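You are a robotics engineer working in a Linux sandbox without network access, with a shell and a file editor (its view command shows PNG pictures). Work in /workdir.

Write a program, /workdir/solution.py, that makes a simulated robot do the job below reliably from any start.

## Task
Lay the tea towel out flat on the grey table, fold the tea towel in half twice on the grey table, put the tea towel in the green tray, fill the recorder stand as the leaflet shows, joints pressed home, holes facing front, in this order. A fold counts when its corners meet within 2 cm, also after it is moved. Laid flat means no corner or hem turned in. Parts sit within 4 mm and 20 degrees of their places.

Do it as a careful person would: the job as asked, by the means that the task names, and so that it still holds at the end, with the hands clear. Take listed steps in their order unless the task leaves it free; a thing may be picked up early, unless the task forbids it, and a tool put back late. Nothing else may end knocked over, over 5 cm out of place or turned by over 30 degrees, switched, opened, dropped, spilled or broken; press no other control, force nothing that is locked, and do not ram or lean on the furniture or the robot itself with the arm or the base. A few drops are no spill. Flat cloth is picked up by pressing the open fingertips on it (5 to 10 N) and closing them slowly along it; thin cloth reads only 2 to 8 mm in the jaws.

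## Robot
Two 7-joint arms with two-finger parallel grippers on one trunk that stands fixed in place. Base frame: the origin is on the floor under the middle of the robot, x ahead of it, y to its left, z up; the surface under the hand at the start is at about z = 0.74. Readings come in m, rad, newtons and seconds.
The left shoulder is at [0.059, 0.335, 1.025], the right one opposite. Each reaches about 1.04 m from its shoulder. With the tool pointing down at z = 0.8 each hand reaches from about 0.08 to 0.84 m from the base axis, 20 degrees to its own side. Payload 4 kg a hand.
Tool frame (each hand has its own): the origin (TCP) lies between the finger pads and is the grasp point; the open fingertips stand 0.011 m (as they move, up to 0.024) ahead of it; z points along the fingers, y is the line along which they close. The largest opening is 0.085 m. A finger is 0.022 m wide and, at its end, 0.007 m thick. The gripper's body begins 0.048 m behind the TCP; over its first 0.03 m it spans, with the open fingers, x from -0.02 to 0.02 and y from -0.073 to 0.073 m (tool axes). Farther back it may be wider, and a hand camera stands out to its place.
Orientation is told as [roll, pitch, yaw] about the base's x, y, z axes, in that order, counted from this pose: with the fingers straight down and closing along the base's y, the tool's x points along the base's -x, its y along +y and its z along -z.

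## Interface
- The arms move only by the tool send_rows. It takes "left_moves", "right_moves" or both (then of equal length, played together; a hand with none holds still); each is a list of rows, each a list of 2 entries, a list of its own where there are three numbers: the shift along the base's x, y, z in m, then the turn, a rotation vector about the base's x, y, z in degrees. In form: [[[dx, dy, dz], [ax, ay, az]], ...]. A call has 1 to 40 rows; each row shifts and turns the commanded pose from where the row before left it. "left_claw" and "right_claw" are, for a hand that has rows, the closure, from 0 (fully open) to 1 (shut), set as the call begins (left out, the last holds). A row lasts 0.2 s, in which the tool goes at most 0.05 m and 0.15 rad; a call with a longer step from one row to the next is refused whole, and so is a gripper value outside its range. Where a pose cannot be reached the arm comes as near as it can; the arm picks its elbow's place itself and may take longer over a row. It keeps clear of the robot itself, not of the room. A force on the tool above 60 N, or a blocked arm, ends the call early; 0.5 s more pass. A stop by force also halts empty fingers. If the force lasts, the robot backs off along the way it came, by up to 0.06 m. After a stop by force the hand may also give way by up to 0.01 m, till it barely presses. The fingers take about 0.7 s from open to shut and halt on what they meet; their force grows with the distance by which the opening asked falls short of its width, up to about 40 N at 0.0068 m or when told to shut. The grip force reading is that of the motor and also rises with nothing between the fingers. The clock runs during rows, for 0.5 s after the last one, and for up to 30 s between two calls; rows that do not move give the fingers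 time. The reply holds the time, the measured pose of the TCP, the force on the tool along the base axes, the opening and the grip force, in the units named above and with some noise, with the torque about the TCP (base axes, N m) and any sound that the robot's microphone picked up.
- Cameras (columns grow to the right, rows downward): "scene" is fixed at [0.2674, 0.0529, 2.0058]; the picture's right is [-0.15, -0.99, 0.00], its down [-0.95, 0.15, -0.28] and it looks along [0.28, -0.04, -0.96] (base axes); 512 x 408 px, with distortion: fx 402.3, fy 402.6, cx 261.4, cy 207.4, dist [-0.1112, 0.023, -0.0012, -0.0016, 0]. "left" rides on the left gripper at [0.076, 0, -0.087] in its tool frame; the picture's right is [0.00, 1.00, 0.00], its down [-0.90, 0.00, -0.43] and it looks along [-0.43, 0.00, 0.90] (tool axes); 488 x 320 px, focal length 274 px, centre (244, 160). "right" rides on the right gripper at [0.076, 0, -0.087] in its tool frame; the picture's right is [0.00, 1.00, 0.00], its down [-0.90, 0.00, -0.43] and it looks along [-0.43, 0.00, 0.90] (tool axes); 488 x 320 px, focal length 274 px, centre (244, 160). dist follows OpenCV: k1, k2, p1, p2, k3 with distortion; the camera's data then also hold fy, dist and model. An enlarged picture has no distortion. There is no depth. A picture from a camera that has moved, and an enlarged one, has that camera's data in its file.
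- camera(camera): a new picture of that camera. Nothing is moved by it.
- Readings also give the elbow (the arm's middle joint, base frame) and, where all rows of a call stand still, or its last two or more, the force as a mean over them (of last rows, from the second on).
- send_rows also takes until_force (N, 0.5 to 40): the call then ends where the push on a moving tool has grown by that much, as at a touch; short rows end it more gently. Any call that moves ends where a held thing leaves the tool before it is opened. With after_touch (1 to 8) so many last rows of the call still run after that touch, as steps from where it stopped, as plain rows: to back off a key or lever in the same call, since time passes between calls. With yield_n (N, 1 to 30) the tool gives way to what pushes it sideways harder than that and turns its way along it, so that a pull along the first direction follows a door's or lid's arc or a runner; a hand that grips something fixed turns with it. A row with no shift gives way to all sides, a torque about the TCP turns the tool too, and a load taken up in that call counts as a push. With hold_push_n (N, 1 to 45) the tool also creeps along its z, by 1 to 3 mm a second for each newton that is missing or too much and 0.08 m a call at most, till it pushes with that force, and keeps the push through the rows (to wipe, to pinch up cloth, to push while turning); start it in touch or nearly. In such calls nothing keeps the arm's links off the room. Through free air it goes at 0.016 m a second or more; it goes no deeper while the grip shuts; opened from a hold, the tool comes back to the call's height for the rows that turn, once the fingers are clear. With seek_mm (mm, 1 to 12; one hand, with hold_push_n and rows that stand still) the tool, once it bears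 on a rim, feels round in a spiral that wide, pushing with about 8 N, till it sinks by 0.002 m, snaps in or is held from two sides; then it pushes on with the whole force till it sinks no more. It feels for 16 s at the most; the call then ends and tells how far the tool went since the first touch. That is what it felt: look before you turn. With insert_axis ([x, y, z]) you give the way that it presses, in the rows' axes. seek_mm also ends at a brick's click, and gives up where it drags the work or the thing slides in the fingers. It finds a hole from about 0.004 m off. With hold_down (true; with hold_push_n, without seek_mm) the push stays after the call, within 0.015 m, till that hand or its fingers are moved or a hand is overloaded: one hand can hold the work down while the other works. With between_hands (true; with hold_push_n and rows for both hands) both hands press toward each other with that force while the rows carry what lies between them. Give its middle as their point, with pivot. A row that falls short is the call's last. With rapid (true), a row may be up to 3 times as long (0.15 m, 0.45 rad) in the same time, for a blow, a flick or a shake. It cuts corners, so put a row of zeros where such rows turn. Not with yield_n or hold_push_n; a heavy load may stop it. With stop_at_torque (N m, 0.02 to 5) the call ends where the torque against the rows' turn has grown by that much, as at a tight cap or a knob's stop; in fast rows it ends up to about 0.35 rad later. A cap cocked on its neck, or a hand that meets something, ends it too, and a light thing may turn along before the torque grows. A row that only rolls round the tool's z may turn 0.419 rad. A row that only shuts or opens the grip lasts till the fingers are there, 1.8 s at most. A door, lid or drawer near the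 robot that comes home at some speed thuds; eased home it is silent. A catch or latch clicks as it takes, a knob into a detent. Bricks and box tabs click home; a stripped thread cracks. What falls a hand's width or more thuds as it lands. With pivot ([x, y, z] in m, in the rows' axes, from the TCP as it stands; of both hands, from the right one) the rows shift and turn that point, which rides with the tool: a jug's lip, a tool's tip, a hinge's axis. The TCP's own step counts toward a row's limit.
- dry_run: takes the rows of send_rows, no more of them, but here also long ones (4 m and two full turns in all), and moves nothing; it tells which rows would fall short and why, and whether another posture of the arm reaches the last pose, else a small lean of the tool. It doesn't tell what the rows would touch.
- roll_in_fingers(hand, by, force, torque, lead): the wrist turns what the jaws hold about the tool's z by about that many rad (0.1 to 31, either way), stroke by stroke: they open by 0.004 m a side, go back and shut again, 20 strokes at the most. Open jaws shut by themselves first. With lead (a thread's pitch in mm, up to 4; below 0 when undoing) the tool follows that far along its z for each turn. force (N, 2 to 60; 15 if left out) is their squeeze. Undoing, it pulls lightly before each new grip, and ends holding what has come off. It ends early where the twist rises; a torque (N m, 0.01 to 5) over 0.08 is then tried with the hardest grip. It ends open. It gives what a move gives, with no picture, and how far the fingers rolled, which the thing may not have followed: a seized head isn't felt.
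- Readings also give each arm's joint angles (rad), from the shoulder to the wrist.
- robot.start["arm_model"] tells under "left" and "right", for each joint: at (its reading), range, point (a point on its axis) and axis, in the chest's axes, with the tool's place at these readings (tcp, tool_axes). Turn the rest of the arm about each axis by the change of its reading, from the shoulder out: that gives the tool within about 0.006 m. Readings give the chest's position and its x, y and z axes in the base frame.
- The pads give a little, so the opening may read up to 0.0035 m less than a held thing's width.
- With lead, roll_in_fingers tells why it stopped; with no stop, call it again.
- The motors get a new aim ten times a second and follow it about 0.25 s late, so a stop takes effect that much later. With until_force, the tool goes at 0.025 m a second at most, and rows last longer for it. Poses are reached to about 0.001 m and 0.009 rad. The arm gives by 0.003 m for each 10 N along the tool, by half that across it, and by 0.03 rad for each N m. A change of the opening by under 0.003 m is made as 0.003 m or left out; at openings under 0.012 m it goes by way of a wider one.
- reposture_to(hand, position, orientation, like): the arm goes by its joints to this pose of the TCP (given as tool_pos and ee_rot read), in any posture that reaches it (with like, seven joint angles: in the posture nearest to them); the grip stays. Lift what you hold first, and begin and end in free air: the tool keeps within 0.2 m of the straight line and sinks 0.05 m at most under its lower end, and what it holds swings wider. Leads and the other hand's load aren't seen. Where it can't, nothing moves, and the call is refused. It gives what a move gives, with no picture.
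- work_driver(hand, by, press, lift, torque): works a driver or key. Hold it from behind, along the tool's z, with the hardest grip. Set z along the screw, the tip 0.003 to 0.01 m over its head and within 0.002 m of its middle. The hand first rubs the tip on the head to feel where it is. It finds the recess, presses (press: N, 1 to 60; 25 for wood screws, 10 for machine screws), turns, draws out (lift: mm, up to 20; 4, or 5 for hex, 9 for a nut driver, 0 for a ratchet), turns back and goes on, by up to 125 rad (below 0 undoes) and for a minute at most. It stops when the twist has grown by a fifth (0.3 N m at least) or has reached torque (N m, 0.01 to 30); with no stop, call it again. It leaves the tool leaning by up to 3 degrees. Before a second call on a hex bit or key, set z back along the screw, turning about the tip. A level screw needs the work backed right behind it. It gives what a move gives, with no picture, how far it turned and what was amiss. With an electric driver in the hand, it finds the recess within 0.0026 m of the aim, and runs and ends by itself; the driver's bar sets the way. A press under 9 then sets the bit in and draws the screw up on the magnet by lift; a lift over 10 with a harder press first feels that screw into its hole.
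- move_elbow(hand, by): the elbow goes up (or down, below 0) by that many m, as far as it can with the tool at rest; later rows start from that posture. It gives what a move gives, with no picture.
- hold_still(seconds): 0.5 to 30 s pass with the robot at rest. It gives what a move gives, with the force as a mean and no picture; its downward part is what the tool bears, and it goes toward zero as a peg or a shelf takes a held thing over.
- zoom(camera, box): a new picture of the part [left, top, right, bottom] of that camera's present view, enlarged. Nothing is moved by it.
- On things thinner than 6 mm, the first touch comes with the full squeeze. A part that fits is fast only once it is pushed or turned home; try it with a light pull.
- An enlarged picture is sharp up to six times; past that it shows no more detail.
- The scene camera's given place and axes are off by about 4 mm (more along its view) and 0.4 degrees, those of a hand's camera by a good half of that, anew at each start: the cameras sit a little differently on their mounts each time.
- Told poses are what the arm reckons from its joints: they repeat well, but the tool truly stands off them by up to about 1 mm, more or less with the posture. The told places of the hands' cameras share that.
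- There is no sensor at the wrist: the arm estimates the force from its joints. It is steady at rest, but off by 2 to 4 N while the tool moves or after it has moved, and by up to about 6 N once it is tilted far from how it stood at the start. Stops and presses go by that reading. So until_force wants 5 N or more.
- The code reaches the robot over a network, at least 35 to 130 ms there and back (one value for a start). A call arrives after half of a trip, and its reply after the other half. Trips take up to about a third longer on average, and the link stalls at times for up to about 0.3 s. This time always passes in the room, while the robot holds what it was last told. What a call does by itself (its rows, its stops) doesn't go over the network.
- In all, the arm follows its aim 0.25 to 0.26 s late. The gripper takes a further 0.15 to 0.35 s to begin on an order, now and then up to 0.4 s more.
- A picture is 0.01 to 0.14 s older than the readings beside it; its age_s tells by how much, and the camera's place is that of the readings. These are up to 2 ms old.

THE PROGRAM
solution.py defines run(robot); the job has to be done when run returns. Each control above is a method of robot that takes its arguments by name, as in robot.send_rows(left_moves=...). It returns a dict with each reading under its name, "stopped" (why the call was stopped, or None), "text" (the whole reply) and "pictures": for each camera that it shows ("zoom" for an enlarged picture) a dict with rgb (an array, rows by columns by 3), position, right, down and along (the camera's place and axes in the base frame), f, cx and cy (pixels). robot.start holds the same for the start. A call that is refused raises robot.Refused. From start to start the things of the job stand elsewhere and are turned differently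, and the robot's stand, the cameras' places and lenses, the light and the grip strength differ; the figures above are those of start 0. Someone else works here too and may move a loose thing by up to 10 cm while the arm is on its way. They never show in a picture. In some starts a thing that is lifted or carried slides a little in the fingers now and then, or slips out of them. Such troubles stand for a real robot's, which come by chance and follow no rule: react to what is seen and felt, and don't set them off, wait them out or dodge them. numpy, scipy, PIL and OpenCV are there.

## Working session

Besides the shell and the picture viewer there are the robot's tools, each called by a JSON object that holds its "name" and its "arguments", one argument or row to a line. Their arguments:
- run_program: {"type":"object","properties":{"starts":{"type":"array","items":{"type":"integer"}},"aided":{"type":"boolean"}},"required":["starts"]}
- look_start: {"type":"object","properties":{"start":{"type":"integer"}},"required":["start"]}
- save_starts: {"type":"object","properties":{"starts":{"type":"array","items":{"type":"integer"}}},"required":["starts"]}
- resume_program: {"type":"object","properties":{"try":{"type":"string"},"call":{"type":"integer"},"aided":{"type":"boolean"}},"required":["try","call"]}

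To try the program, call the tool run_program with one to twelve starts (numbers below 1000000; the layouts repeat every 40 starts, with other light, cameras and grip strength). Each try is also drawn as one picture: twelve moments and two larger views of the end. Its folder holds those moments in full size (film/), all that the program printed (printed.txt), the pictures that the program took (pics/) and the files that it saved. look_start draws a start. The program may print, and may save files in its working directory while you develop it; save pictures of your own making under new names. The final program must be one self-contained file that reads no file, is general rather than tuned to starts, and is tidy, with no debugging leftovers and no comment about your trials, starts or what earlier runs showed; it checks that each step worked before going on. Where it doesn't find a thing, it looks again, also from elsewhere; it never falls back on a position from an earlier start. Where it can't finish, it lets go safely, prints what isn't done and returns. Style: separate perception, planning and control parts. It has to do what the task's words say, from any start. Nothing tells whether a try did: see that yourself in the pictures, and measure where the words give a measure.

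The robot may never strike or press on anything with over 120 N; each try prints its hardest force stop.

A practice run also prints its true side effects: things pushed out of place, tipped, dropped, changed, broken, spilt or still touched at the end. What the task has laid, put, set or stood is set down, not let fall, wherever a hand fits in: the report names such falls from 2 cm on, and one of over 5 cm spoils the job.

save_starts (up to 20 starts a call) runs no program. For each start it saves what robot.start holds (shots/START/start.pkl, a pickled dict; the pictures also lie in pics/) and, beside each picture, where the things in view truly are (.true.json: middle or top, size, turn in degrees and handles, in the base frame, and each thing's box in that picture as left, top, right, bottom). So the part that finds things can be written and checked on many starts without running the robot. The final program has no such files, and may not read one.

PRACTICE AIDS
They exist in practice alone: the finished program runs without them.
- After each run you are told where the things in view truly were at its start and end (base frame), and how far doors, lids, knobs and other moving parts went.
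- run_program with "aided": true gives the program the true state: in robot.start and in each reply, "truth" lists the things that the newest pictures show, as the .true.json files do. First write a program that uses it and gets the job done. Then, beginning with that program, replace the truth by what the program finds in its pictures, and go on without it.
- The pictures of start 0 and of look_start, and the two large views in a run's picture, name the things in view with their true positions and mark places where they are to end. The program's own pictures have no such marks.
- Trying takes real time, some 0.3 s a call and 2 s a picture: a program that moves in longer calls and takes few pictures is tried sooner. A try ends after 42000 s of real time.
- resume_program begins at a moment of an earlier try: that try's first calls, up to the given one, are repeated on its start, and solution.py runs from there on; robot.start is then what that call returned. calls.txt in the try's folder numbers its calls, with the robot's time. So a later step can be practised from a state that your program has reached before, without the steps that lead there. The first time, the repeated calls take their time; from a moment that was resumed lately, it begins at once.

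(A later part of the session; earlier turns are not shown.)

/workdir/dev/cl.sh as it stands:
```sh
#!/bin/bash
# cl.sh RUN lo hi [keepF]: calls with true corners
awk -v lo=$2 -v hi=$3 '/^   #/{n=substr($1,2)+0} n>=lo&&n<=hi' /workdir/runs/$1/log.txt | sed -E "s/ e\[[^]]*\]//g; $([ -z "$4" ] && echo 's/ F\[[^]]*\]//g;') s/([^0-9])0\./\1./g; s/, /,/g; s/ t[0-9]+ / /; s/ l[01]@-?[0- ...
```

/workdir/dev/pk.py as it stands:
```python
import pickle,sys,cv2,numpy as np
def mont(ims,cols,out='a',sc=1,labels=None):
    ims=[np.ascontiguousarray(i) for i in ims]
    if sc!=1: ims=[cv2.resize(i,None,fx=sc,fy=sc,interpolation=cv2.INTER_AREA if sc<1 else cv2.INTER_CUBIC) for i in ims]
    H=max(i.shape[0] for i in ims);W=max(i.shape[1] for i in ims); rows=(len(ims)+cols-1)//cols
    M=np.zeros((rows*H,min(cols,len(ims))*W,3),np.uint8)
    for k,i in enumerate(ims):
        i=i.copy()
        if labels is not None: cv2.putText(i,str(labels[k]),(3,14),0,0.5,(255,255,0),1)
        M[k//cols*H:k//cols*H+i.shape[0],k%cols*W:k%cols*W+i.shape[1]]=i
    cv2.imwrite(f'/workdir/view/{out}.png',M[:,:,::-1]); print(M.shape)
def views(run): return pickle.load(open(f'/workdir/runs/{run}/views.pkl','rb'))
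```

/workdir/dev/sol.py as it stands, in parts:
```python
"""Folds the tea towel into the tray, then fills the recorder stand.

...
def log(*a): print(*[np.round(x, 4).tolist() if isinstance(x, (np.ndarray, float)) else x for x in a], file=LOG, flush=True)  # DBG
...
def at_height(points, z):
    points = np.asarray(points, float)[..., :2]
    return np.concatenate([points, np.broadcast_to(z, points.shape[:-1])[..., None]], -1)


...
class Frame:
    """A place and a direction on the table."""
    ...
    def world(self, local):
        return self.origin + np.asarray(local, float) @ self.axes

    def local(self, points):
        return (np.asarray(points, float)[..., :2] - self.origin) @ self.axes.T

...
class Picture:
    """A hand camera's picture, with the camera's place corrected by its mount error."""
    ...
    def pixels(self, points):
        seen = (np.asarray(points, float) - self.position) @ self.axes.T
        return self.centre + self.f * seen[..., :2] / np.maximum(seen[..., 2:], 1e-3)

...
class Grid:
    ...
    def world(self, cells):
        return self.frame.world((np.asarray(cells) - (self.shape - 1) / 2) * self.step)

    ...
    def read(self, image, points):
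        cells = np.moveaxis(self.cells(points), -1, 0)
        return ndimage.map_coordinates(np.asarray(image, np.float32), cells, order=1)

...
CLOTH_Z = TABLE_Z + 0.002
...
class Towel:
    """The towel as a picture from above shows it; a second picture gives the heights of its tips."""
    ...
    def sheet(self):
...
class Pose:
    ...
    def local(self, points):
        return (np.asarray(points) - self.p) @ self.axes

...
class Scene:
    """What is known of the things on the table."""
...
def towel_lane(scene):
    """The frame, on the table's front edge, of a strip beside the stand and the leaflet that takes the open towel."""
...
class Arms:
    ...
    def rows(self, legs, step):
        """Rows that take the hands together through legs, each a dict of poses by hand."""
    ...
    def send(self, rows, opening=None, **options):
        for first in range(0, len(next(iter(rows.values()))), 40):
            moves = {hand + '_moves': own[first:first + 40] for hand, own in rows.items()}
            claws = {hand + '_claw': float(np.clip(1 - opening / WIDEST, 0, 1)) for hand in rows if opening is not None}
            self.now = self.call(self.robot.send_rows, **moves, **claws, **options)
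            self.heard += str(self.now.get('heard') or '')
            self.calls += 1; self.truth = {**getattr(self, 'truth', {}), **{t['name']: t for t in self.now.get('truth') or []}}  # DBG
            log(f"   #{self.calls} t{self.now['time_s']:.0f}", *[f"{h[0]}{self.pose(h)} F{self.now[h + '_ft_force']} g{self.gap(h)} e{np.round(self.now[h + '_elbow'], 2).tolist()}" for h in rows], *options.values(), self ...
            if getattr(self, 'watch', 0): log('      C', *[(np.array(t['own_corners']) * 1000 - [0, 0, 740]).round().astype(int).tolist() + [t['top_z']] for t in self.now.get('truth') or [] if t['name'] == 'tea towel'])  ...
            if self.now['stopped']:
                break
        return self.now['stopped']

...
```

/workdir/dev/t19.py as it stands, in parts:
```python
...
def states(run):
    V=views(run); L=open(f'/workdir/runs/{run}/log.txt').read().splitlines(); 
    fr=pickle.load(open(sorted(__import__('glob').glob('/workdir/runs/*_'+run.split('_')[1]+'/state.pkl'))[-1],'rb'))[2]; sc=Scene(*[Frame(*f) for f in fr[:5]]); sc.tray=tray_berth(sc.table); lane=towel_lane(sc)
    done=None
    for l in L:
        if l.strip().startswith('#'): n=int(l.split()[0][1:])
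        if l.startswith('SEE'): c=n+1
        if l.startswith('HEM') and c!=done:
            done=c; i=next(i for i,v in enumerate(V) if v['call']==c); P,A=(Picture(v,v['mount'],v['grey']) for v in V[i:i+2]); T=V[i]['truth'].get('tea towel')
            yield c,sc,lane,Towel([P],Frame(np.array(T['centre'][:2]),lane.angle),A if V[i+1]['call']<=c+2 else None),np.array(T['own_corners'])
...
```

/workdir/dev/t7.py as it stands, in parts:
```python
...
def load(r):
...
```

```bash
cd /workdir && cat > dev/sp.py <<'E'
"""sp.py RUN...: corners relative to corner 0 from the end of fold 2 on, where they change"""
import sys,re,numpy as np
for r in sys.argv[1:]:
    L=open(f'/workdir/runs/{r}/log.txt').read().splitlines(); prev=None; on=False; print('==',r)
    for l in L:
        s=l.strip()
        if s.startswith('#'): cur=s
        if s.startswith('C [['):
            C=np.array(eval(s[2:])[:4]); D=np.linalg.norm(C[:,None]-C,axis=2)
            on=on or D.max()<30
            if on and (prev is None or np.abs(D-prev).max()>2.5):
                prev=D; print(cur.split()[0],*[h+str(round(float(g)*1000,1)) for h,g in re.findall(r' ([lr])<.*? g(-?[.\d]+)',cur)],'max',int(D.max()),'z',C[0,2],str((C[1:]-C[0]).tolist()).replace(' ',''))
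E
python dev/sp.py 094_start{114,93,97,110,88,117,91,102} 093_start{46,52,65} 091_start49
```

```text
== 094_start114
#148 l15.7 r15.7 max 13 z 2 [[-6,-1,10],[2,-5,11],[-3,-2,-1]]
#155 l66.4 max 11 z 2 [[-7,-2,7],[-1,-5,10],[-3,-2,-1]]
#157 l66.9 max 20 z -2 [[1,-8,9],[3,-2,13],[5,-3,-7]]
#175 l60.5 max 31 z -4 [[-2,-13,5],[-8,-24,13],[5,-3,-7]]
#177 l60.5 max 18 z 31 [[2,8,3],[-7,-3,11],[2,-3,-5]]
#180 l22.4 max 20 z 29 [[3,11,4],[-5,-1,12],[3,-1,-7]]
#181 l8.1 max 22 z 27 [[5,12,12],[-5,3,9],[3,-3,-5]]
#194 l3.9 r2.8 max 23 z 268 [[-3,15,11],[-2,0,10],[1,-3,-4]]
#198 l25.2 r24.9 max 24 z 28 [[7,12,15],[-8,-2,9],[3,-2,-5]]
#199 l24.9 r24.9 max 22 z 6 [[2,18,-1],[-7,2,6],[1,-4,-1]]
== 094_start93
#220 l15.6 r16.0 max 15 z 2 [[-14,6,3],[-12,6,4],[-1,1,-1]]
#229 l66.4 max 23 z -3 [[-6,-13,1],[-6,-12,3],[11,-6,-12]]
#249 l60.0 max 32 z 35 [[-10,-6,1],[-10,-4,4],[5,-14,-23]]
#252 l22.0 max 32 z 33 [[-8,-2,0],[-9,-1,3],[10,-11,-21]]
#256 r36.0 max 29 z 27 [[-8,-2,-2],[-10,-1,1],[10,-16,-15]]
#264 l4.0 r2.8 max 27 z 267 [[-1,-6,-1],[-1,-6,3],[5,-3,-24]]
#269 l4.0 r2.8 max 29 z 45 [[-7,-2,-3],[-11,-1,0],[8,-12,-19]]
#271 l25.2 r24.8 max 21 z 5 [[-6,-7,5],[-7,-9,6],[11,-19,0]]
== 094_start97
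#227 l15.6 r16.1 max 10 z 5 [[-9,5,1],[-9,4,2],[-3,1,-4]]
#236 l66.7 max 17 z -4 [[-5,-8,-2],[-6,-8,3],[6,-6,-9]]
#256 l60.5 max 32 z 32 [[-9,-3,1],[-11,-4,4],[7,-15,-21]]
#259 l22.3 max 31 z 31 [[-5,-1,0],[-8,-2,2],[12,-12,-20]]
#271 l3.9 r2.8 max 28 z 258 [[-2,-4,1],[-4,-5,4],[15,-3,-17]]
#276 l3.9 r2.8 max 29 z 42 [[-9,-1,-2],[-12,0,0],[8,-12,-18]]
#277 l25.3 r24.8 max 32 z 28 [[-8,-1,-3],[-18,-7,-4],[11,-11,-17]]
#278 l25.3 r24.8 max 28 z 8 [[-6,-5,-1],[-15,-12,6],[11,-19,-3]]
== 094_start110
#200 l15.6 r15.6 max 10 z 4 [[-2,5,2],[-1,4,7],[-1,3,-3]]
#209 l66.4 max 14 z -2 [[-5,-1,-1],[-6,-2,5],[1,-1,-8]]
#229 l60.5 max 16 z 31 [[-7,0,4],[-9,-6,10],[-3,-2,-5]]
#233 l10.8 max 14 z 28 [[-7,2,2],[-11,-2,4],[-1,-1,-6]]
#240 r10.4 max 11 z 25 [[-7,2,3],[-11,0,2],[-2,-2,-4]]
#244 l4.4 r0.4 max 9 z 265 [[-1,-2,4],[-1,-6,5],[-1,-3,-4]]
#249 l4.4 r0.4 max 11 z 43 [[-6,1,3],[-10,0,3],[-1,-2,-4]]
#250 l25.2 r24.4 max 21 z 31 [[-6,-2,-1],[-11,-11,-5],[8,-1,-2]]
#251 l25.2 r24.4 max 16 z 7 [[-5,-3,0],[-8,-13,4],[1,-1,-2]]
#264 l6.4 max 16 z 13 [[-4,-2,-1],[-9,-11,1],[1,-1,-7]]
#265 l20.4 max 16 z 7 [[-5,-3,0],[-10,-12,4],[1,-1,-2]]
== 094_start88
#346 l16.5 r16.5 max 16 z 3 [[-1,0,3],[12,0,1],[-4,-2,-2]]
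#355 l66.7 max 17 z -7 [[-3,-4,8],[0,10,7],[2,-5,-2]]
#375 l60.0 max 44 z 20 [[0,2,6],[3,15,18],[-2,0,-24]]
#377 l40.0 max 45 z 15 [[1,3,8],[3,15,22],[2,0,-21]]
#380 l3.5 max 42 z 12 [[1,5,6],[2,18,20],[4,1,-19]]
#387 r2.0 max 40 z 12 [[1,6,6],[2,19,20],[0,-1,-15]]
#390 l3.5 r2.0 max 231 z 252 [[-1,6,5],[-6,18,19],[7,-145,-145]]
#395 l3.5 r2.0 max 205 z 28 [[3,4,8],[3,14,22],[105,-164,13]]
#396 l25.5 r24.9 max 223 z 18 [[1,5,3],[3,19,20],[109,-178,16]]
#397 l25.5 r24.9 max 227 z 5 [[2,0,2],[-1,18,0],[112,-177,29]]
== 094_start117
#334 l15.6 r15.6 max 10 z 2 [[-4,3,7],[-1,3,9],[0,-1,-1]]
#346 l66.4 max 20 z -8 [[-5,-2,7],[-7,0,13],[3,-1,-5]]
#364 l60.4 max 23 z -6 [[-5,-1,8],[-6,1,12],[5,-3,-8]]
#366 l60.4 max 18 z 35 [[0,-1,5],[-2,-1,10],[5,-2,-7]]
#370 l10.4 max 16 z 30 [[0,1,3],[-3,2,6],[8,-3,-5]]
#389 l24.8 r25.2 max 18 z 29 [[-1,-1,7],[-2,-2,13],[8,-3,-3]]
#390 l24.8 r25.2 max 11 z 6 [[-1,0,5],[-3,0,7],[4,-4,-1]]
== 094_start91
#142 l15.6 r16.0 max 6 z 3 [[-5,-1,2],[-5,0,3],[-2,-2,-2]]
#151 l66.3 max 9 z -6 [[0,-5,3],[-3,-6,6],[2,-2,-1]]
#171 l60.0 max 12 z 36 [[-4,-3,1],[-7,-4,3],[0,-2,-7]]
#186 l4.0 r3.6 max 8 z 268 [[0,-4,1],[1,-7,2],[1,-2,-5]]
#192 l25.3 r25.3 max 14 z 34 [[-6,-1,-1],[-12,-6,-5],[2,-1,-4]]
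#193 l25.3 r25.3 max 15 z 7 [[-5,-3,1],[-9,-12,1],[-1,-2,-2]]
== 094_start102
#150 l16.0 r16.0 max 7 z 2 [[-5,1,6],[-3,-2,6],[-6,0,-1]]
#162 r66.4 max 12 z -5 [[-4,-5,6],[0,-3,8],[2,-6,-4]]
#181 l60.4 max 17 z 35 [[0,-6,4],[3,-5,7],[4,-4,-10]]
#185 l10.4 max 14 z 29 [[-3,-4,2],[-2,-4,4],[8,-5,-7]]
#186 l4.0 max 12 z 26 [[-3,-2,-1],[-2,-2,1],[8,-6,-6]]
#196 l4.0 r2.0 max 10 z 271 [[1,-3,-1],[2,-1,0],[1,1,-10]]
#201 l4.0 r2.0 max 13 z 46 [[-5,-2,-1],[-3,-2,1],[7,-4,-6]]
#202 l25.2 r25.2 max 16 z 35 [[-3,-6,3],[-4,-8,2],[8,-4,-8]]
#203 l25.2 r25.2 max 12 z 6 [[-2,-2,7],[-5,-10,6],[1,-9,-1]]
== 093_start46
#128 l15.6 r16.1 max 5 z 2 [[-5,-2,2],[-2,-1,4],[-4,0,-1]]
#159 l60.5 max 11 z 34 [[0,-5,-1],[-1,-2,3],[0,-6,-8]]
#161 l40.3 max 12 z 32 [[0,-3,1],[-2,-1,5],[2,-4,-6]]
#164 l4.1 max 9 z 25 [[1,-2,0],[-1,0,2],[4,-3,-5]]
#180 l25.2 r24.7 max 11 z 34 [[0,-4,0],[-7,-7,-2],[3,-3,-5]]
#181 l24.7 r24.7 max 10 z 7 [[1,-4,1],[-4,-10,2],[0,-4,-2]]
== 093_start52
#131 l16.1 r16.1 max 6 z 2 [[-4,-1,2],[-2,1,4],[-6,-1,-1]]
#140 l66.9 max 9 z -6 [[0,-4,2],[-2,-2,3],[3,-6,-4]]
#160 l60.1 max 13 z 34 [[-3,-4,1],[-5,-3,4],[1,-4,-8]]
#175 l4.0 r2.0 max 11 z 270 [[1,-3,-1],[0,-4,3],[1,-2,-8]]
#181 l25.3 r24.9 max 13 z 37 [[-3,-3,0],[-10,-8,-1],[1,-5,-8]]
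#182 l25.3 r24.9 max 11 z 6 [[-3,-3,2],[-7,-9,3],[-1,-7,-1]]
== 093_start65
#223 l2.9 r2.9 max 29 z 2 [[-11,-12,25],[-4,-11,26],[-4,-1,-1]]
#227 l15.8 r15.5 max 6 z 2 [[-3,-4,2],[-3,-4,4],[-3,-1,-1]]
#240 r67.0 max 16 z -4 [[4,-3,3],[2,-4,11],[3,-3,-5]]
#241 r65.9 max 10 z -5 [[4,-3,4],[1,-5,6],[3,-3,-4]]
#259 l60.5 max 6 z 27 [[3,-3,0],[0,-4,1],[2,-4,-5]]
#262 l22.3 max 9 z 26 [[3,-1,1],[-1,-4,3],[2,-1,-6]]
#263 l10.4 max 6 z 25 [[3,-2,0],[-1,-4,0],[3,-2,-5]]
#277 l4.0 r2.2 max 6 z 266 [[2,4,-4],[2,-1,-2],[0,-1,-5]]
#281 l4.0 r2.2 max 6 z 43 [[2,-2,-1],[-2,-3,-1],[3,-2,-5]]
#282 l25.2 r24.8 max 8 z 31 [[2,-2,0],[-2,-6,-2],[4,-1,-5]]
#283 l25.2 r24.8 max 9 z 6 [[3,-1,2],[1,-8,4],[1,-5,-1]]
== 091_start49
#141 l16.0 r16.0 max 5 z 3 [[-4,-2,1],[-2,-2,3],[-3,-1,-2]]
#150 l66.5 max 9 z -7 [[0,-3,5],[0,-2,6],[2,-4,-3]]
#170 l60.5 max 17 z 37 [[-3,-5,3],[-3,-4,8],[1,-5,-9]]
#174 l10.5 max 16 z 32 [[-3,-1,0],[-5,-1,3],[6,-5,-8]]
#178 l16.0 max 9 z -5 [[-2,-2,3],[-5,-2,4],[1,-5,-2]]
#189 l60.5 max 16 z 34 [[-5,-4,3],[-8,-5,7],[1,-4,-7]]
#192 l22.5 max 15 z 34 [[-3,-2,2],[-7,-3,5],[3,-3,-7]]
#197 l16.0 max 9 z -5 [[-3,-2,3],[-6,-2,4],[0,-5,-2]]
#205 l60.5 max 16 z 34 [[-4,-3,3],[-9,-4,6],[1,-3,-7]]
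#209 l10.5 max 14 z 31 [[-3,-2,2],[-7,-2,4],[3,-4,-6]]
#220 l4.0 r2.5 max 10 z 269 [[0,-2,1],[0,-4,4],[0,-2,-6]]
#225 l4.0 r2.5 max 13 z 48 [[-4,-1,0],[-8,0,2],[2,-3,-6]]
#226 l24.8 r25.3 max 17 z 40 [[-2,-2,2],[-14,-6,-2],[3,-3,-7]]
#227 l24.8 r25.3 max 16 z 6 [[-2,-1,4],[-12,-10,4],[-2,-6,-1]]
```

```bash
cd /workdir && grep -h "NOTE ledge" runs/094_start{88,93,97,114,82}/log.txt; dev/cl.sh 094_start88 369 381; dev/cl.sh 094_start93 246 254; python - <<'E'
import sys,pickle,glob,json; sys.path.insert(0,'/workdir/dev')
from sol import *
for d in sorted(glob.glob('/workdir/runs/09[34]_*')):
    fr=pickle.load(open(d+'/state.pkl','rb'))[2]; t=Frame(*fr[0]); V=pickle.load(open(d+'/views.pkl','rb')); T=V[-1]['truth']['grey table']
    if d.endswith('40'): print(T)
    c=T.get('top') or T.get('centre'); tt=Frame(np.array(c[:2]),[v for k,v in T.items() if 'yaw' in k or 'turn' in k][0]+90)
    print(d[-3:],round(1000*(tt.local(t.world([-.32,.2]))[0]+.32),1),round(t.angle-tt.angle,1),end=' | ')
E
```

```text
NOTE ledge [[274, 4], [-23, -4], [-22, -196], [274, -191]] CALLS 331
NOTE ledge [[174, -6], [-24, 3], [-25, -143], [173, -147]] CALLS 371
NOTE ledge [[266, 1], [-30, -3], [-28, -192], [269, -193]] CALLS 198
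NOTE ledge [[276, 4], [-21, -1], [-23, -190], [274, -190]] CALLS 205
NOTE ledge [[170, -4], [-28, 0], [-31, -147], [166, -148]] CALLS 245
NOTE ledge [[267, 2], [-29, -2], [-25, -193], [271, -188]] CALLS 205
NOTE ledge [[275, 3], [-21, 0], [-18, -190], [278, -188]] CALLS 212
NOTE ledge [[175, -4], [-23, 1], [-28, -144], [170, -146]] CALLS 252
NOTE ledge [[275, 0], [-21, -3], [-30, -194], [267, -197]] CALLS 133
NOTE ledge [[176, -10], [-22, -7], [-28, -144], [170, -136]] CALLS 173
NOTE ledge [[271, 5], [-26, -1], [-30, -193], [267, -190]] CALLS 127
NOTE ledge [[173, -4], [-25, 1], [-26, -147], [171, -146]] CALLS 167
 #370 l<[.4565,.1613,1.0471] y270 l11@92> g.0853  C [[375,183,-10],[370,179,-2],[370,195,-5],[377,178,-11],.765]
 #372 l<[.3728,.206,.8247] y174 l45@-97> g.06  C [[375,183,-10],[370,179,-2],[370,195,-5],[377,178,-11],.765]
 #373 l<[.3715,.1699,.7474] y173 l45@-97> g.06  C [[375,183,-10],[370,179,-2],[370,195,-5],[377,178,-11],.765]
 #375 l<[.382,.1644,.7841] y173 l45@-97> g.06  C [[376,177,20],[376,179,26],[379,192,38],[374,177,-4],.778]
 #377 l<[.3834,.1743,.7788] y173 l45@-97> g.04  C [[372,177,15],[373,180,23],[375,192,37],[374,177,-6],.777]
 #378 l<[.3837,.1813,.7741] y174 l45@-96> g.022  C [[371,176,15],[372,179,22],[373,191,36],[375,177,-6],.776]
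 #379 l<[.3839,.1853,.7705] y173 l45@-97> g.0099  C [[370,175,14],[372,179,22],[373,191,36],[375,177,-6],.776]
 #380 l<[.3847,.1893,.7667] y173 l45@-97> g.0035  C [[371,177,12],[372,182,18],[373,195,32],[375,178,-7],.772]
 #246 l<[.2725,.276,.8256] y174 l46@-95> g.06  C [[271,267,-4],[264,255,-4],[264,256,-2],[281,261,-15],.757]
 #247 l<[.2708,.2449,.7476] y174 l50@-96> g.06  C [[271,267,-4],[264,255,-4],[264,256,-2],[281,261,-15],.757]
 #249 l<[.2826,.2386,.785] y175 l51@-95> g.06  C [[287,256,35],[277,250,36],[277,252,39],[292,242,12],.779]
 #251 l<[.282,.2475,.7785] y174 l49@-96> g.04  C [[281,257,31],[272,252,31],[271,254,34],[291,243,11],.774]
 #252 l<[.2826,.2529,.7739] y175 l47@-95> g.022  C [[279,253,33],[271,251,33],[270,252,36],[289,242,12],.776]
 #253 l<[.2844,.2569,.7702] y175 l46@-95> g.0096  C [[280,259,27],[272,257,25],[270,258,28],[290,242,12],.769]
 #254 l<[.2831,.2594,.7678] y174 l45@-96> g.0044  C [[279,260,27],[271,258,25],[269,259,28],[289,243,12],.768]
{'name': 'grey table', 'top': [0.702, 0.022, 0.74], 'size': [1.18, 0.62], 'yaw': -94.0}
t40 0.0 0.0 | t45 -3.0 0.0 | t46 1.7 0.0 | t48 3.4 -0.5 | t52 -1.3 0.5 | t65 0.5 0.0 | 102 0.9 0.0 | 110 -1.7 0.5 | 112 -0.3 -0.5 | 114 -0.1 0.0 | 117 0.7 0.0 | t80 0.0 0.0 | t82 1.6 -0.5 | t85 -0.2 0.5 | t88 -0.6 -0.5 | t91 1.5 0.0 | t93 4.5 -0.5 | t97 -1.4 0.0 | 
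```

```bash
cd /workdir && cat > dev/sv.py <<'E'
"""sv.py cols RUN:first:last ... : top views (lane frame) of the SEE pictures, with true corners"""
import sys; sys.path.insert(0,'/workdir/dev')
from pk import *
from sol import *
ims=[];labs=[]
for a in sys.argv[2:]:
    run,lo,hi=a.split(':'); V=views(run); L=open(f'/workdir/runs/{run}/log.txt').read().splitlines()
    fr=pickle.load(open(sorted(__import__('glob').glob('/workdir/runs/*_'+run.split('_')[1]+'/state.pkl'))[-1],'rb'))[2]; sc=Scene(*[Frame(*f) for f in fr[:5]]); lane=towel_lane(sc)
    for k,l in enumerate(L):
        if l.strip().startswith('#'): n=int(l.split()[0][1:])
        if l.startswith('SEE') and int(lo)<=n<=int(hi):
            v=next(v for v in V if v['call']==n+1); P=Picture(v,v['mount'],v['grey']); s=.0018
            X,Y=np.meshgrid(np.arange(.5,-.04,-s),np.arange(.22,-.21,-s),indexing='ij'); px=P.pixels(at_height(lane.world(np.stack([X,Y],-1)),CLOTH_Z)).astype(np.float32)
            im=cv2.remap(v['rgb'],px[...,0],px[...,1],cv2.INTER_CUBIC)
            for i,c in enumerate(v['truth'].get('tea towel',{}).get('own_corners',[])):
                x,y=lane.local(c); p=(int((.22-y)/s),int((.5-x)/s)); cv2.circle(im,p,2,(255,0,0),-1); cv2.putText(im,'%d:%d'%(i,1000*c[2]-740),(p[0]-14,p[1]+(14 if i<2 else -6)),0,.35,(0,0,160),1)
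            act=next((x.split()[2:] for x in L[k+1:k+18] if x.startswith('HEM ->')),'')
            ims.append(im); labs.append(run.split('start')[1]+'#%d'%n)
mont(ims,int(sys.argv[1]),sc=1,labels=labs)
E
python dev/sv.py 6 094_start112:50:340 094_start97:100:170
```

```text
(1200, 1434, 3)
```

View /workdir/view/a.png

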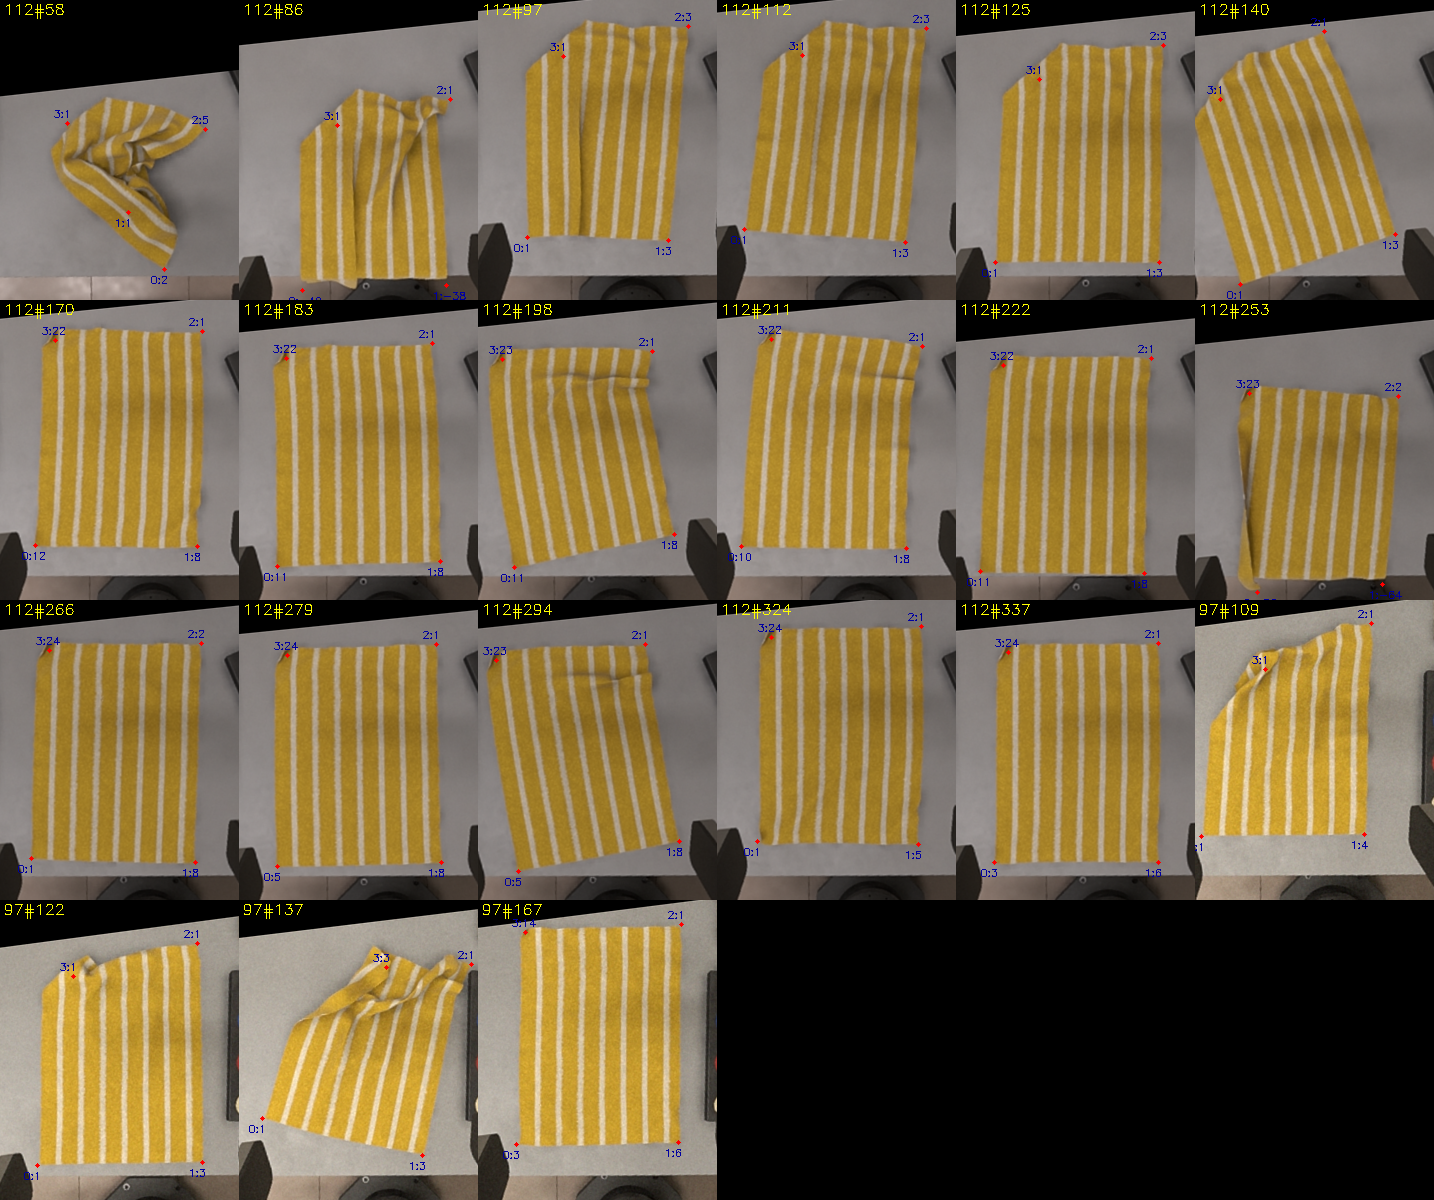

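```bash
cd /workdir && dev/cl.sh 094_start112 188 195 F | cut -c1-260; dev/cl.sh 094_start97 128 134 F; dev/cl.sh 094_start93 162 169 F; dev/cl.sh 094_start117 276 283 F
```

```text
 #188 r<[.781,-.0306,.8426] y92 l20@23> F[1.2,1.4,.9] g.0  C [[455,233,11],[435,-60,8],[828,-84,1],[825,181,22],.762]
 #189 r<[.8058,-.0196,.7674] y92 l20@23> F[1.6,1.6,1.5] g.0 l<[.8038,.1093,.7685] y272 l14@-16> F[1.8,1.1,-1.0] g.0  C [[455,233,11],[435,-60,8],[828,-84,1],[825,181,22],.762]
 #190 r<[.8078,-.0185,.7663] y92 l20@23> F[.0,1.7,3.7] g.0 l<[.8054,.1083,.7645] y271 l14@-16> F[2.8,-3.1,.5] g.0 4  C [[455,233,11],[435,-60,8],[828,-84,1],[825,183,22],.762]
 #191 r<[.8112,-.0172,.7661] y92 l20@23> F[-.7,1.2,8.5] g.0 11  C [[455,233,11],[436,-61,8],[831,-83,1],[825,182,22],.762]
 #192 l<[.8058,.1921,.7646] y271 l11@-16> F[3.6,-18.4,2.8] g.0 4  C [[447,233,11],[495,-56,8],[822,-21,9],[823,249,22],.77]
 #193 r<[.7902,-.0273,.8136] y92 l20@23> F[1.4,1.2,1.5] g.0 l<[.7944,.2137,.8155] y272 l10@-9> F[2.7,.0,-1.8] g.0  C [[453,237,11],[485,-55,8],[817,-47,1],[828,223,23],.768]
 #194 l<[.7948,.2227,.8157] y272 l10@-9> F[3.0,-2.2,-2.1] g.0  C [[453,237,11],[485,-55,8],[817,-47,1],[828,223,23],.768]
 #195 r<[.42,-.3695,1.1003] y180> F[.2,.7,-.3] g.0  C [[453,237,11],[485,-55,8],[817,-47,1],[828,223,23],.768]
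 #128 r<[.8081,-.0654,.766] y99 l18@20> F[.1,1.0,3.4] g.0 l<[.7912,.0633,.7685] y279 l14@-21> F[-1.8,.4,1.6] g.0  C [[475,210,1],[445,-84,3],[837,-125,1],[807,104,1],.762]
 #129 r<[.8081,-.0653,.766] y99 l18@19> F[-.2,.7,4.4] g.0 l<[.7908,.0634,.7662] y279 l14@-21> F[-1.9,.2,2.1] g.0 4  C [[475,210,1],[445,-84,3],[837,-125,1],[807,104,1],.762]
 #130 r<[.8104,-.0642,.7655] y99 l18@19> F[-2.0,-.5,9.8] g.0 11  C [[475,210,1],[445,-84,3],[838,-125,1],[807,104,1],.762]
 #131 l<[.7784,.1404,.7658] y277 l7@-28> F[.6,-21.9,4.0] g.0 4  C [[449,207,1],[468,-88,3],[821,-90,3],[799,156,1],.766]
 #132 r<[.7896,-.0657,.8143] y99 l18@22> F[.3,8.9,-.3] g.0 l<[.7713,.1616,.8188] y278 l6@-18> F[-.2,-7.5,-1.0] g.0  C [[467,212,1],[471,-82,3],[812,-111,20],[790,147,11],.799]
 #133 l<[.7707,.1765,.8193] y278 l6@-26> F[-1.1,-15.0,-1.3] g.0  C [[467,212,1],[483,-82,3],[810,-103,23],[782,159,12],.799]
 #134 l<[.7716,.181,.8198] y278 l6@-20> F[-1.8,-31.7,.1] g.0  C [[467,212,1],[487,-81,3],[808,-100,22],[783,162,14],.8]
 #162 r<[.6775,.004,.8492] y86> F[2.5,-1.8,.1] g.0  C [[320,267,1],[293,-22,3],[686,-57,1],[693,215,12],.753]
 #163 r<[.6781,.0036,.7694] y85> F[3.3,.0,-.3] g.0 l<[.6882,.128,.7691] y265> F[.4,-1.1,1.3] g.0  C [[320,267,1],[293,-22,3],[684,-60,1],[693,215,12],.752]
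 #164 r<[.6782,.0038,.766] y85> F[1.7,-.2,3.7] g.0 l<[.6879,.1275,.7662] y265> F[-.1,.0,1.8] g.0 4  C [[320,267,1],[293,-22,3],[683,-60,2],[693,215,12],.752]
 #165 r<[.6786,.0039,.7658] y85> F[.7,-1.0,9.2] g.0 11  C [[320,267,1],[293,-22,3],[683,-60,2],[693,215,12],.752]
 #166 l<[.6963,.2282,.766] y265> F[.2,-8.5,4.4] g.0 4  C [[318,267,1],[303,-21,3],[689,-45,6],[696,240,13],.753]
 #167 r<[.6776,.0029,.8177] y85> F[1.5,.2,-.1] g.0 l<[.6966,.2359,.8239] y265> F[.8,-.9,.3] g.0  C [[318,271,1],[311,-19,3],[703,-28,1],[700,252,17],.757]
 #168 l<[.6966,.2536,.8241] y265> F[1.0,-1.0,.6] g.0  C [[318,271,1],[311,-19,3],[703,-28,1],[700,252,17],.757]
 #169 r<[.4196,-.3708,1.1] y180> F[1.8,.1,2.0] g.0  C [[318,271,1],[311,-19,3],[703,-28,1],[700,252,17],.757]
 #276 l<[.5655,.3082,1.135] y183 l30@-30> F[-.4,-1.4,1.5] g.0852  C [[476,355,1],[460,61,2],[853,45,1],[854,316,22],.762]
 #278 l<[.823,.325,.8453] y266 l16@-8> F[1.2,.4,1.1] g.0  C [[476,355,1],[460,61,2],[853,45,1],[854,316,22],.762]
 #279 r<[.7901,.074,.8295] y87 l36@29> F[-.6,.2,-2.6] g.0  C [[476,355,1],[460,61,2],[853,45,1],[854,316,22],.762]
 #280 r<[.8318,.0981,.7658] y86 l36@29> F[-1.5,-1.0,1.3] g.0 l<[.8439,.2302,.7685] y266 l16@-8> F[-.3,-.6,1.3] g.0  C [[476,355,1],[460,61,2],[854,43,1],[854,316,22],.762]
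 #281 r<[.832,.0982,.7657] y86 l36@29> F[-1.8,-1.1,2.7] g.0 l<[.845,.2297,.7666] y266 l16@-8> F[-.6,-.6,2.5] g.0 4  C [[476,355,1],[460,61,2],[854,43,1],[855,317,22],.762]
 #282 r<[.8365,.1016,.7656] y86 l36@29> F[-2.6,-2.0,6.3] g.0 11  C [[476,354,1],[462,61,2],[858,46,2],[855,317,22],.762]
 #283 l<[.8517,.3323,.7663] y266 l16@-2> F[-.9,-3.9,3.3] g.0 4  C [[473,353,1],[472,60,2],[862,61,1],[861,356,16],.756]
```

```bash
cd /workdir; python - <<'E'
import glob,re
for d in sorted(glob.glob('/workdir/runs/094_*')):
    L=open(d+'/log.txt').read().splitlines()
    for i,l in enumerate(L):
        if re.match(r'HEM -> -?1 (left|right)',l):
            c=[x for x in L[i-8:i] if x.strip().startswith('#')][-2:]
            print(d[-3:],l[7:],[ (x.split()[0],re.findall(r' l(\d+)@',x),[f.split(',')[1].strip() for f in re.findall(r'F\[(.*?)\]',x)]) for x in c])
E
cd dev; cat > t27.py <<'E'
import glob
from pk import *
from sol import *
for d in sorted(glob.glob('/workdir/runs/09[34]_*')):
    run=d.split('/')[-1]; V=views(run); L=open(d+'/log.txt').read().splitlines()
    sc=Scene(*[Frame(*f) for f in pickle.load(open(d+'/state.pkl','rb'))[2][:5]]); lane=towel_lane(sc); rows=[]
    for l in L:
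        if l.strip().startswith('#'): n=int(l.split()[0][1:])
        if l.startswith('SEE') and float(l.split()[2])>.108: rows.append(n)
    for n in rows[-2:]:
        v=next(v for v in V if v['call']==n+1); T=v['truth']['tea towel']; tw=Towel([Picture(v,v['mount'],v['grey'])],Frame(np.array(T['centre'][:2]),lane.angle)); s=tw.sheet(); C=np.array(T['own_corners'])
        print(run[2:].replace('_start','_'),n,'f%d'%(1000*s.fault),*['%d(z%d d%d)'%(1000*np.linalg.norm(tw.outline-c,axis=1).min(),1000*C[np.linalg.norm(C[:,:2]-c,axis=1).argmin(),2]-740,1000*np.linalg.norm(C[:,:2]-c,axis=1).min()) for c in s.corners])
E
python t27.py
```

```text
112 -1 left [('#106', ['0'], ['-7.2']), ('#107', ['0', '0'], ['0.7', '-0.6'])]
112 1 left [('#134', ['3'], ['-12.2']), ('#135', ['16', '2'], ['1.5', '-2.0'])]
112 1 left [('#192', ['11'], ['-18.4']), ('#193', ['20', '10'], ['1.2', '0.0'])]
112 1 left [('#288', ['15'], ['-2.4']), ('#289', ['21', '15'], ['1.6', '0.0'])]
117 -1 left [('#104', ['0'], ['-3.8']), ('#105', ['0', '0'], ['1.2', '0.5'])]
117 1 left [('#130', ['2'], ['-20.8']), ('#131', ['30', '1'], ['1.5', '-3.1'])]
117 1 left [('#189', ['12'], ['-3.3']), ('#190', ['36', '12'], ['0.2', '1.0'])]
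117 1 left [('#283', ['16'], ['-3.9']), ('#284', ['36', '16'], ['0.5', '0.8'])]
t80 1 left [('#121', ['6'], ['1.4']), ('#122', ['24', '6'], ['-1.2', '1.6'])]
t80 1 right [('#135', ['30'], ['-1.2']), ('#136', ['6', '30'], ['-0.4', '-1.8'])]
t80 1 left [('#291', ['0'], ['-3.3']), ('#292', ['24', '1'], ['9.1', '-8.3'])]
t80 1 left [('#348', ['4'], ['-1.0']), ('#349', ['24', '4'], ['-0.6', '1.9'])]
t88 -1 left [('#101', ['0'], ['-2.6']), ('#102', ['0', '0'], ['-0.5', '1.0'])]
t88 -1 left [('#191', ['0'], ['-1.1']), ('#192', ['0', '0'], ['-0.4', '0.2'])]
t93 -1 left [('#95', ['8'], ['-3.8']), ('#96', ['0', '8'], ['-0.4', '-0.1'])]
t93 1 left [('#166', ['1'], ['-8.5']), ('#167', ['0', '0'], ['0.2', '-0.9'])]
t97 -1 left [('#104', ['0'], ['-2.0']), ('#105', ['0', '0'], ['0.9', '1.3'])]
t97 1 left [('#131', ['7'], ['-21.9']), ('#132', ['18', '6'], ['8.9', '-7.5'])]
3_45 154 f10 10(z11 d16) 3(z4 d4) 3(z6 d3) 4(z4 d7)
3_45 165 f9 9(z10 d14) 2(z4 d4) 3(z6 d5) 5(z2 d5)
3_46 76 f6 2(z1 d3) 0(z1 d1) 6(z2 d7) 6(z1 d10)
3_46 87 f4 2(z1 d2) 1(z1 d1) 4(z2 d4) 0(z1 d4)
3_52 87 f4 0(z3 d4) 2(z1 d3) 3(z4 d3) 0(z1 d4)
3_65 172 f6 0(z8 d1) 2(z1 d1) 1(z6 d3) 1(z1 d9)
3_65 183 f4 0(z9 d1) 1(z1 d3) 2(z6 d1) 1(z1 d9)
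4_102 92 f12 4(z8 d3) 3(z1 d0) 5(z1 d3) 12(z1 d18)
4_102 106 f5 0(z8 d1) 2(z1 d2) 5(z1 d3) 1(z1 d1)
4_110 126 f9 1(z5 d1) 1(z1 d2) 4(z3 d1) 3(z1 d11)
4_110 156 f6 0(z6 d0) 3(z5 d2) 5(z6 d4) 3(z1 d7)
4_112 324 f15 15(z24 d24) 2(z1 d5) 2(z5 d4) 7(z1 d4)
4_112 337 f15 15(z24 d24) 0(z3 d3) 0(z6 d6) 6(z1 d2)
4_114 98 f5 0(z6 d4) 2(z1 d2) 4(z5 d3) 5(z3 d6)
4_114 107 f3 0(z6 d3) 0(z1 d4) 2(z4 d3) 2(z4 d3)
4_117 274 f13 13(z22 d21) 3(z1 d0) 3(z2 d2) 2(z1 d3)
4_117 286 f5 0(z16 d4) 3(z1 d1) 4(z2 d2) 3(z1 d7)
4_80 339 f19 19(z21 d30) 5(z1 d2) 0(z5 d2) 2(z1 d1)
4_80 352 f21 21(z21 d33) 7(z1 d2) 0(z5 d2) 3(z2 d6)
4_82 98 f6 1(z14 d1) 0(z1 d4) 4(z1 d2) 0(z4 d7)
4_88 305 f6 4(z1 d2) 4(z1 d1) 6(z1 d5) 2(z3 d2)
4_91 92 f3 0(z2 d2) 0(z1 d3) 2(z4 d1) 1(z1 d3)
4_91 101 f3 2(z2 d3) 0(z1 d4) 3(z3 d2) 0(z1 d4)
4_93 157 f12 12(z12 d19) 3(z1 d2) 3(z3 d3) 2(z1 d4)
4_93 172 f7 7(z17 d11) 4(z1 d2) 2(z3 d3) 3(z1 d5)
4_97 167 f7 7(z14 d10) 3(z3 d4) 0(z6 d3) 2(z1 d4)
4_97 179 f8 8(z13 d11) 2(z3 d6) 1(z6 d3) 1(z1 d4)
```

```bash
cd /workdir && python dev/sv.py 6 094_start85:30:270 094_start80:80:290
```

```text
(1500, 1434, 3)
```

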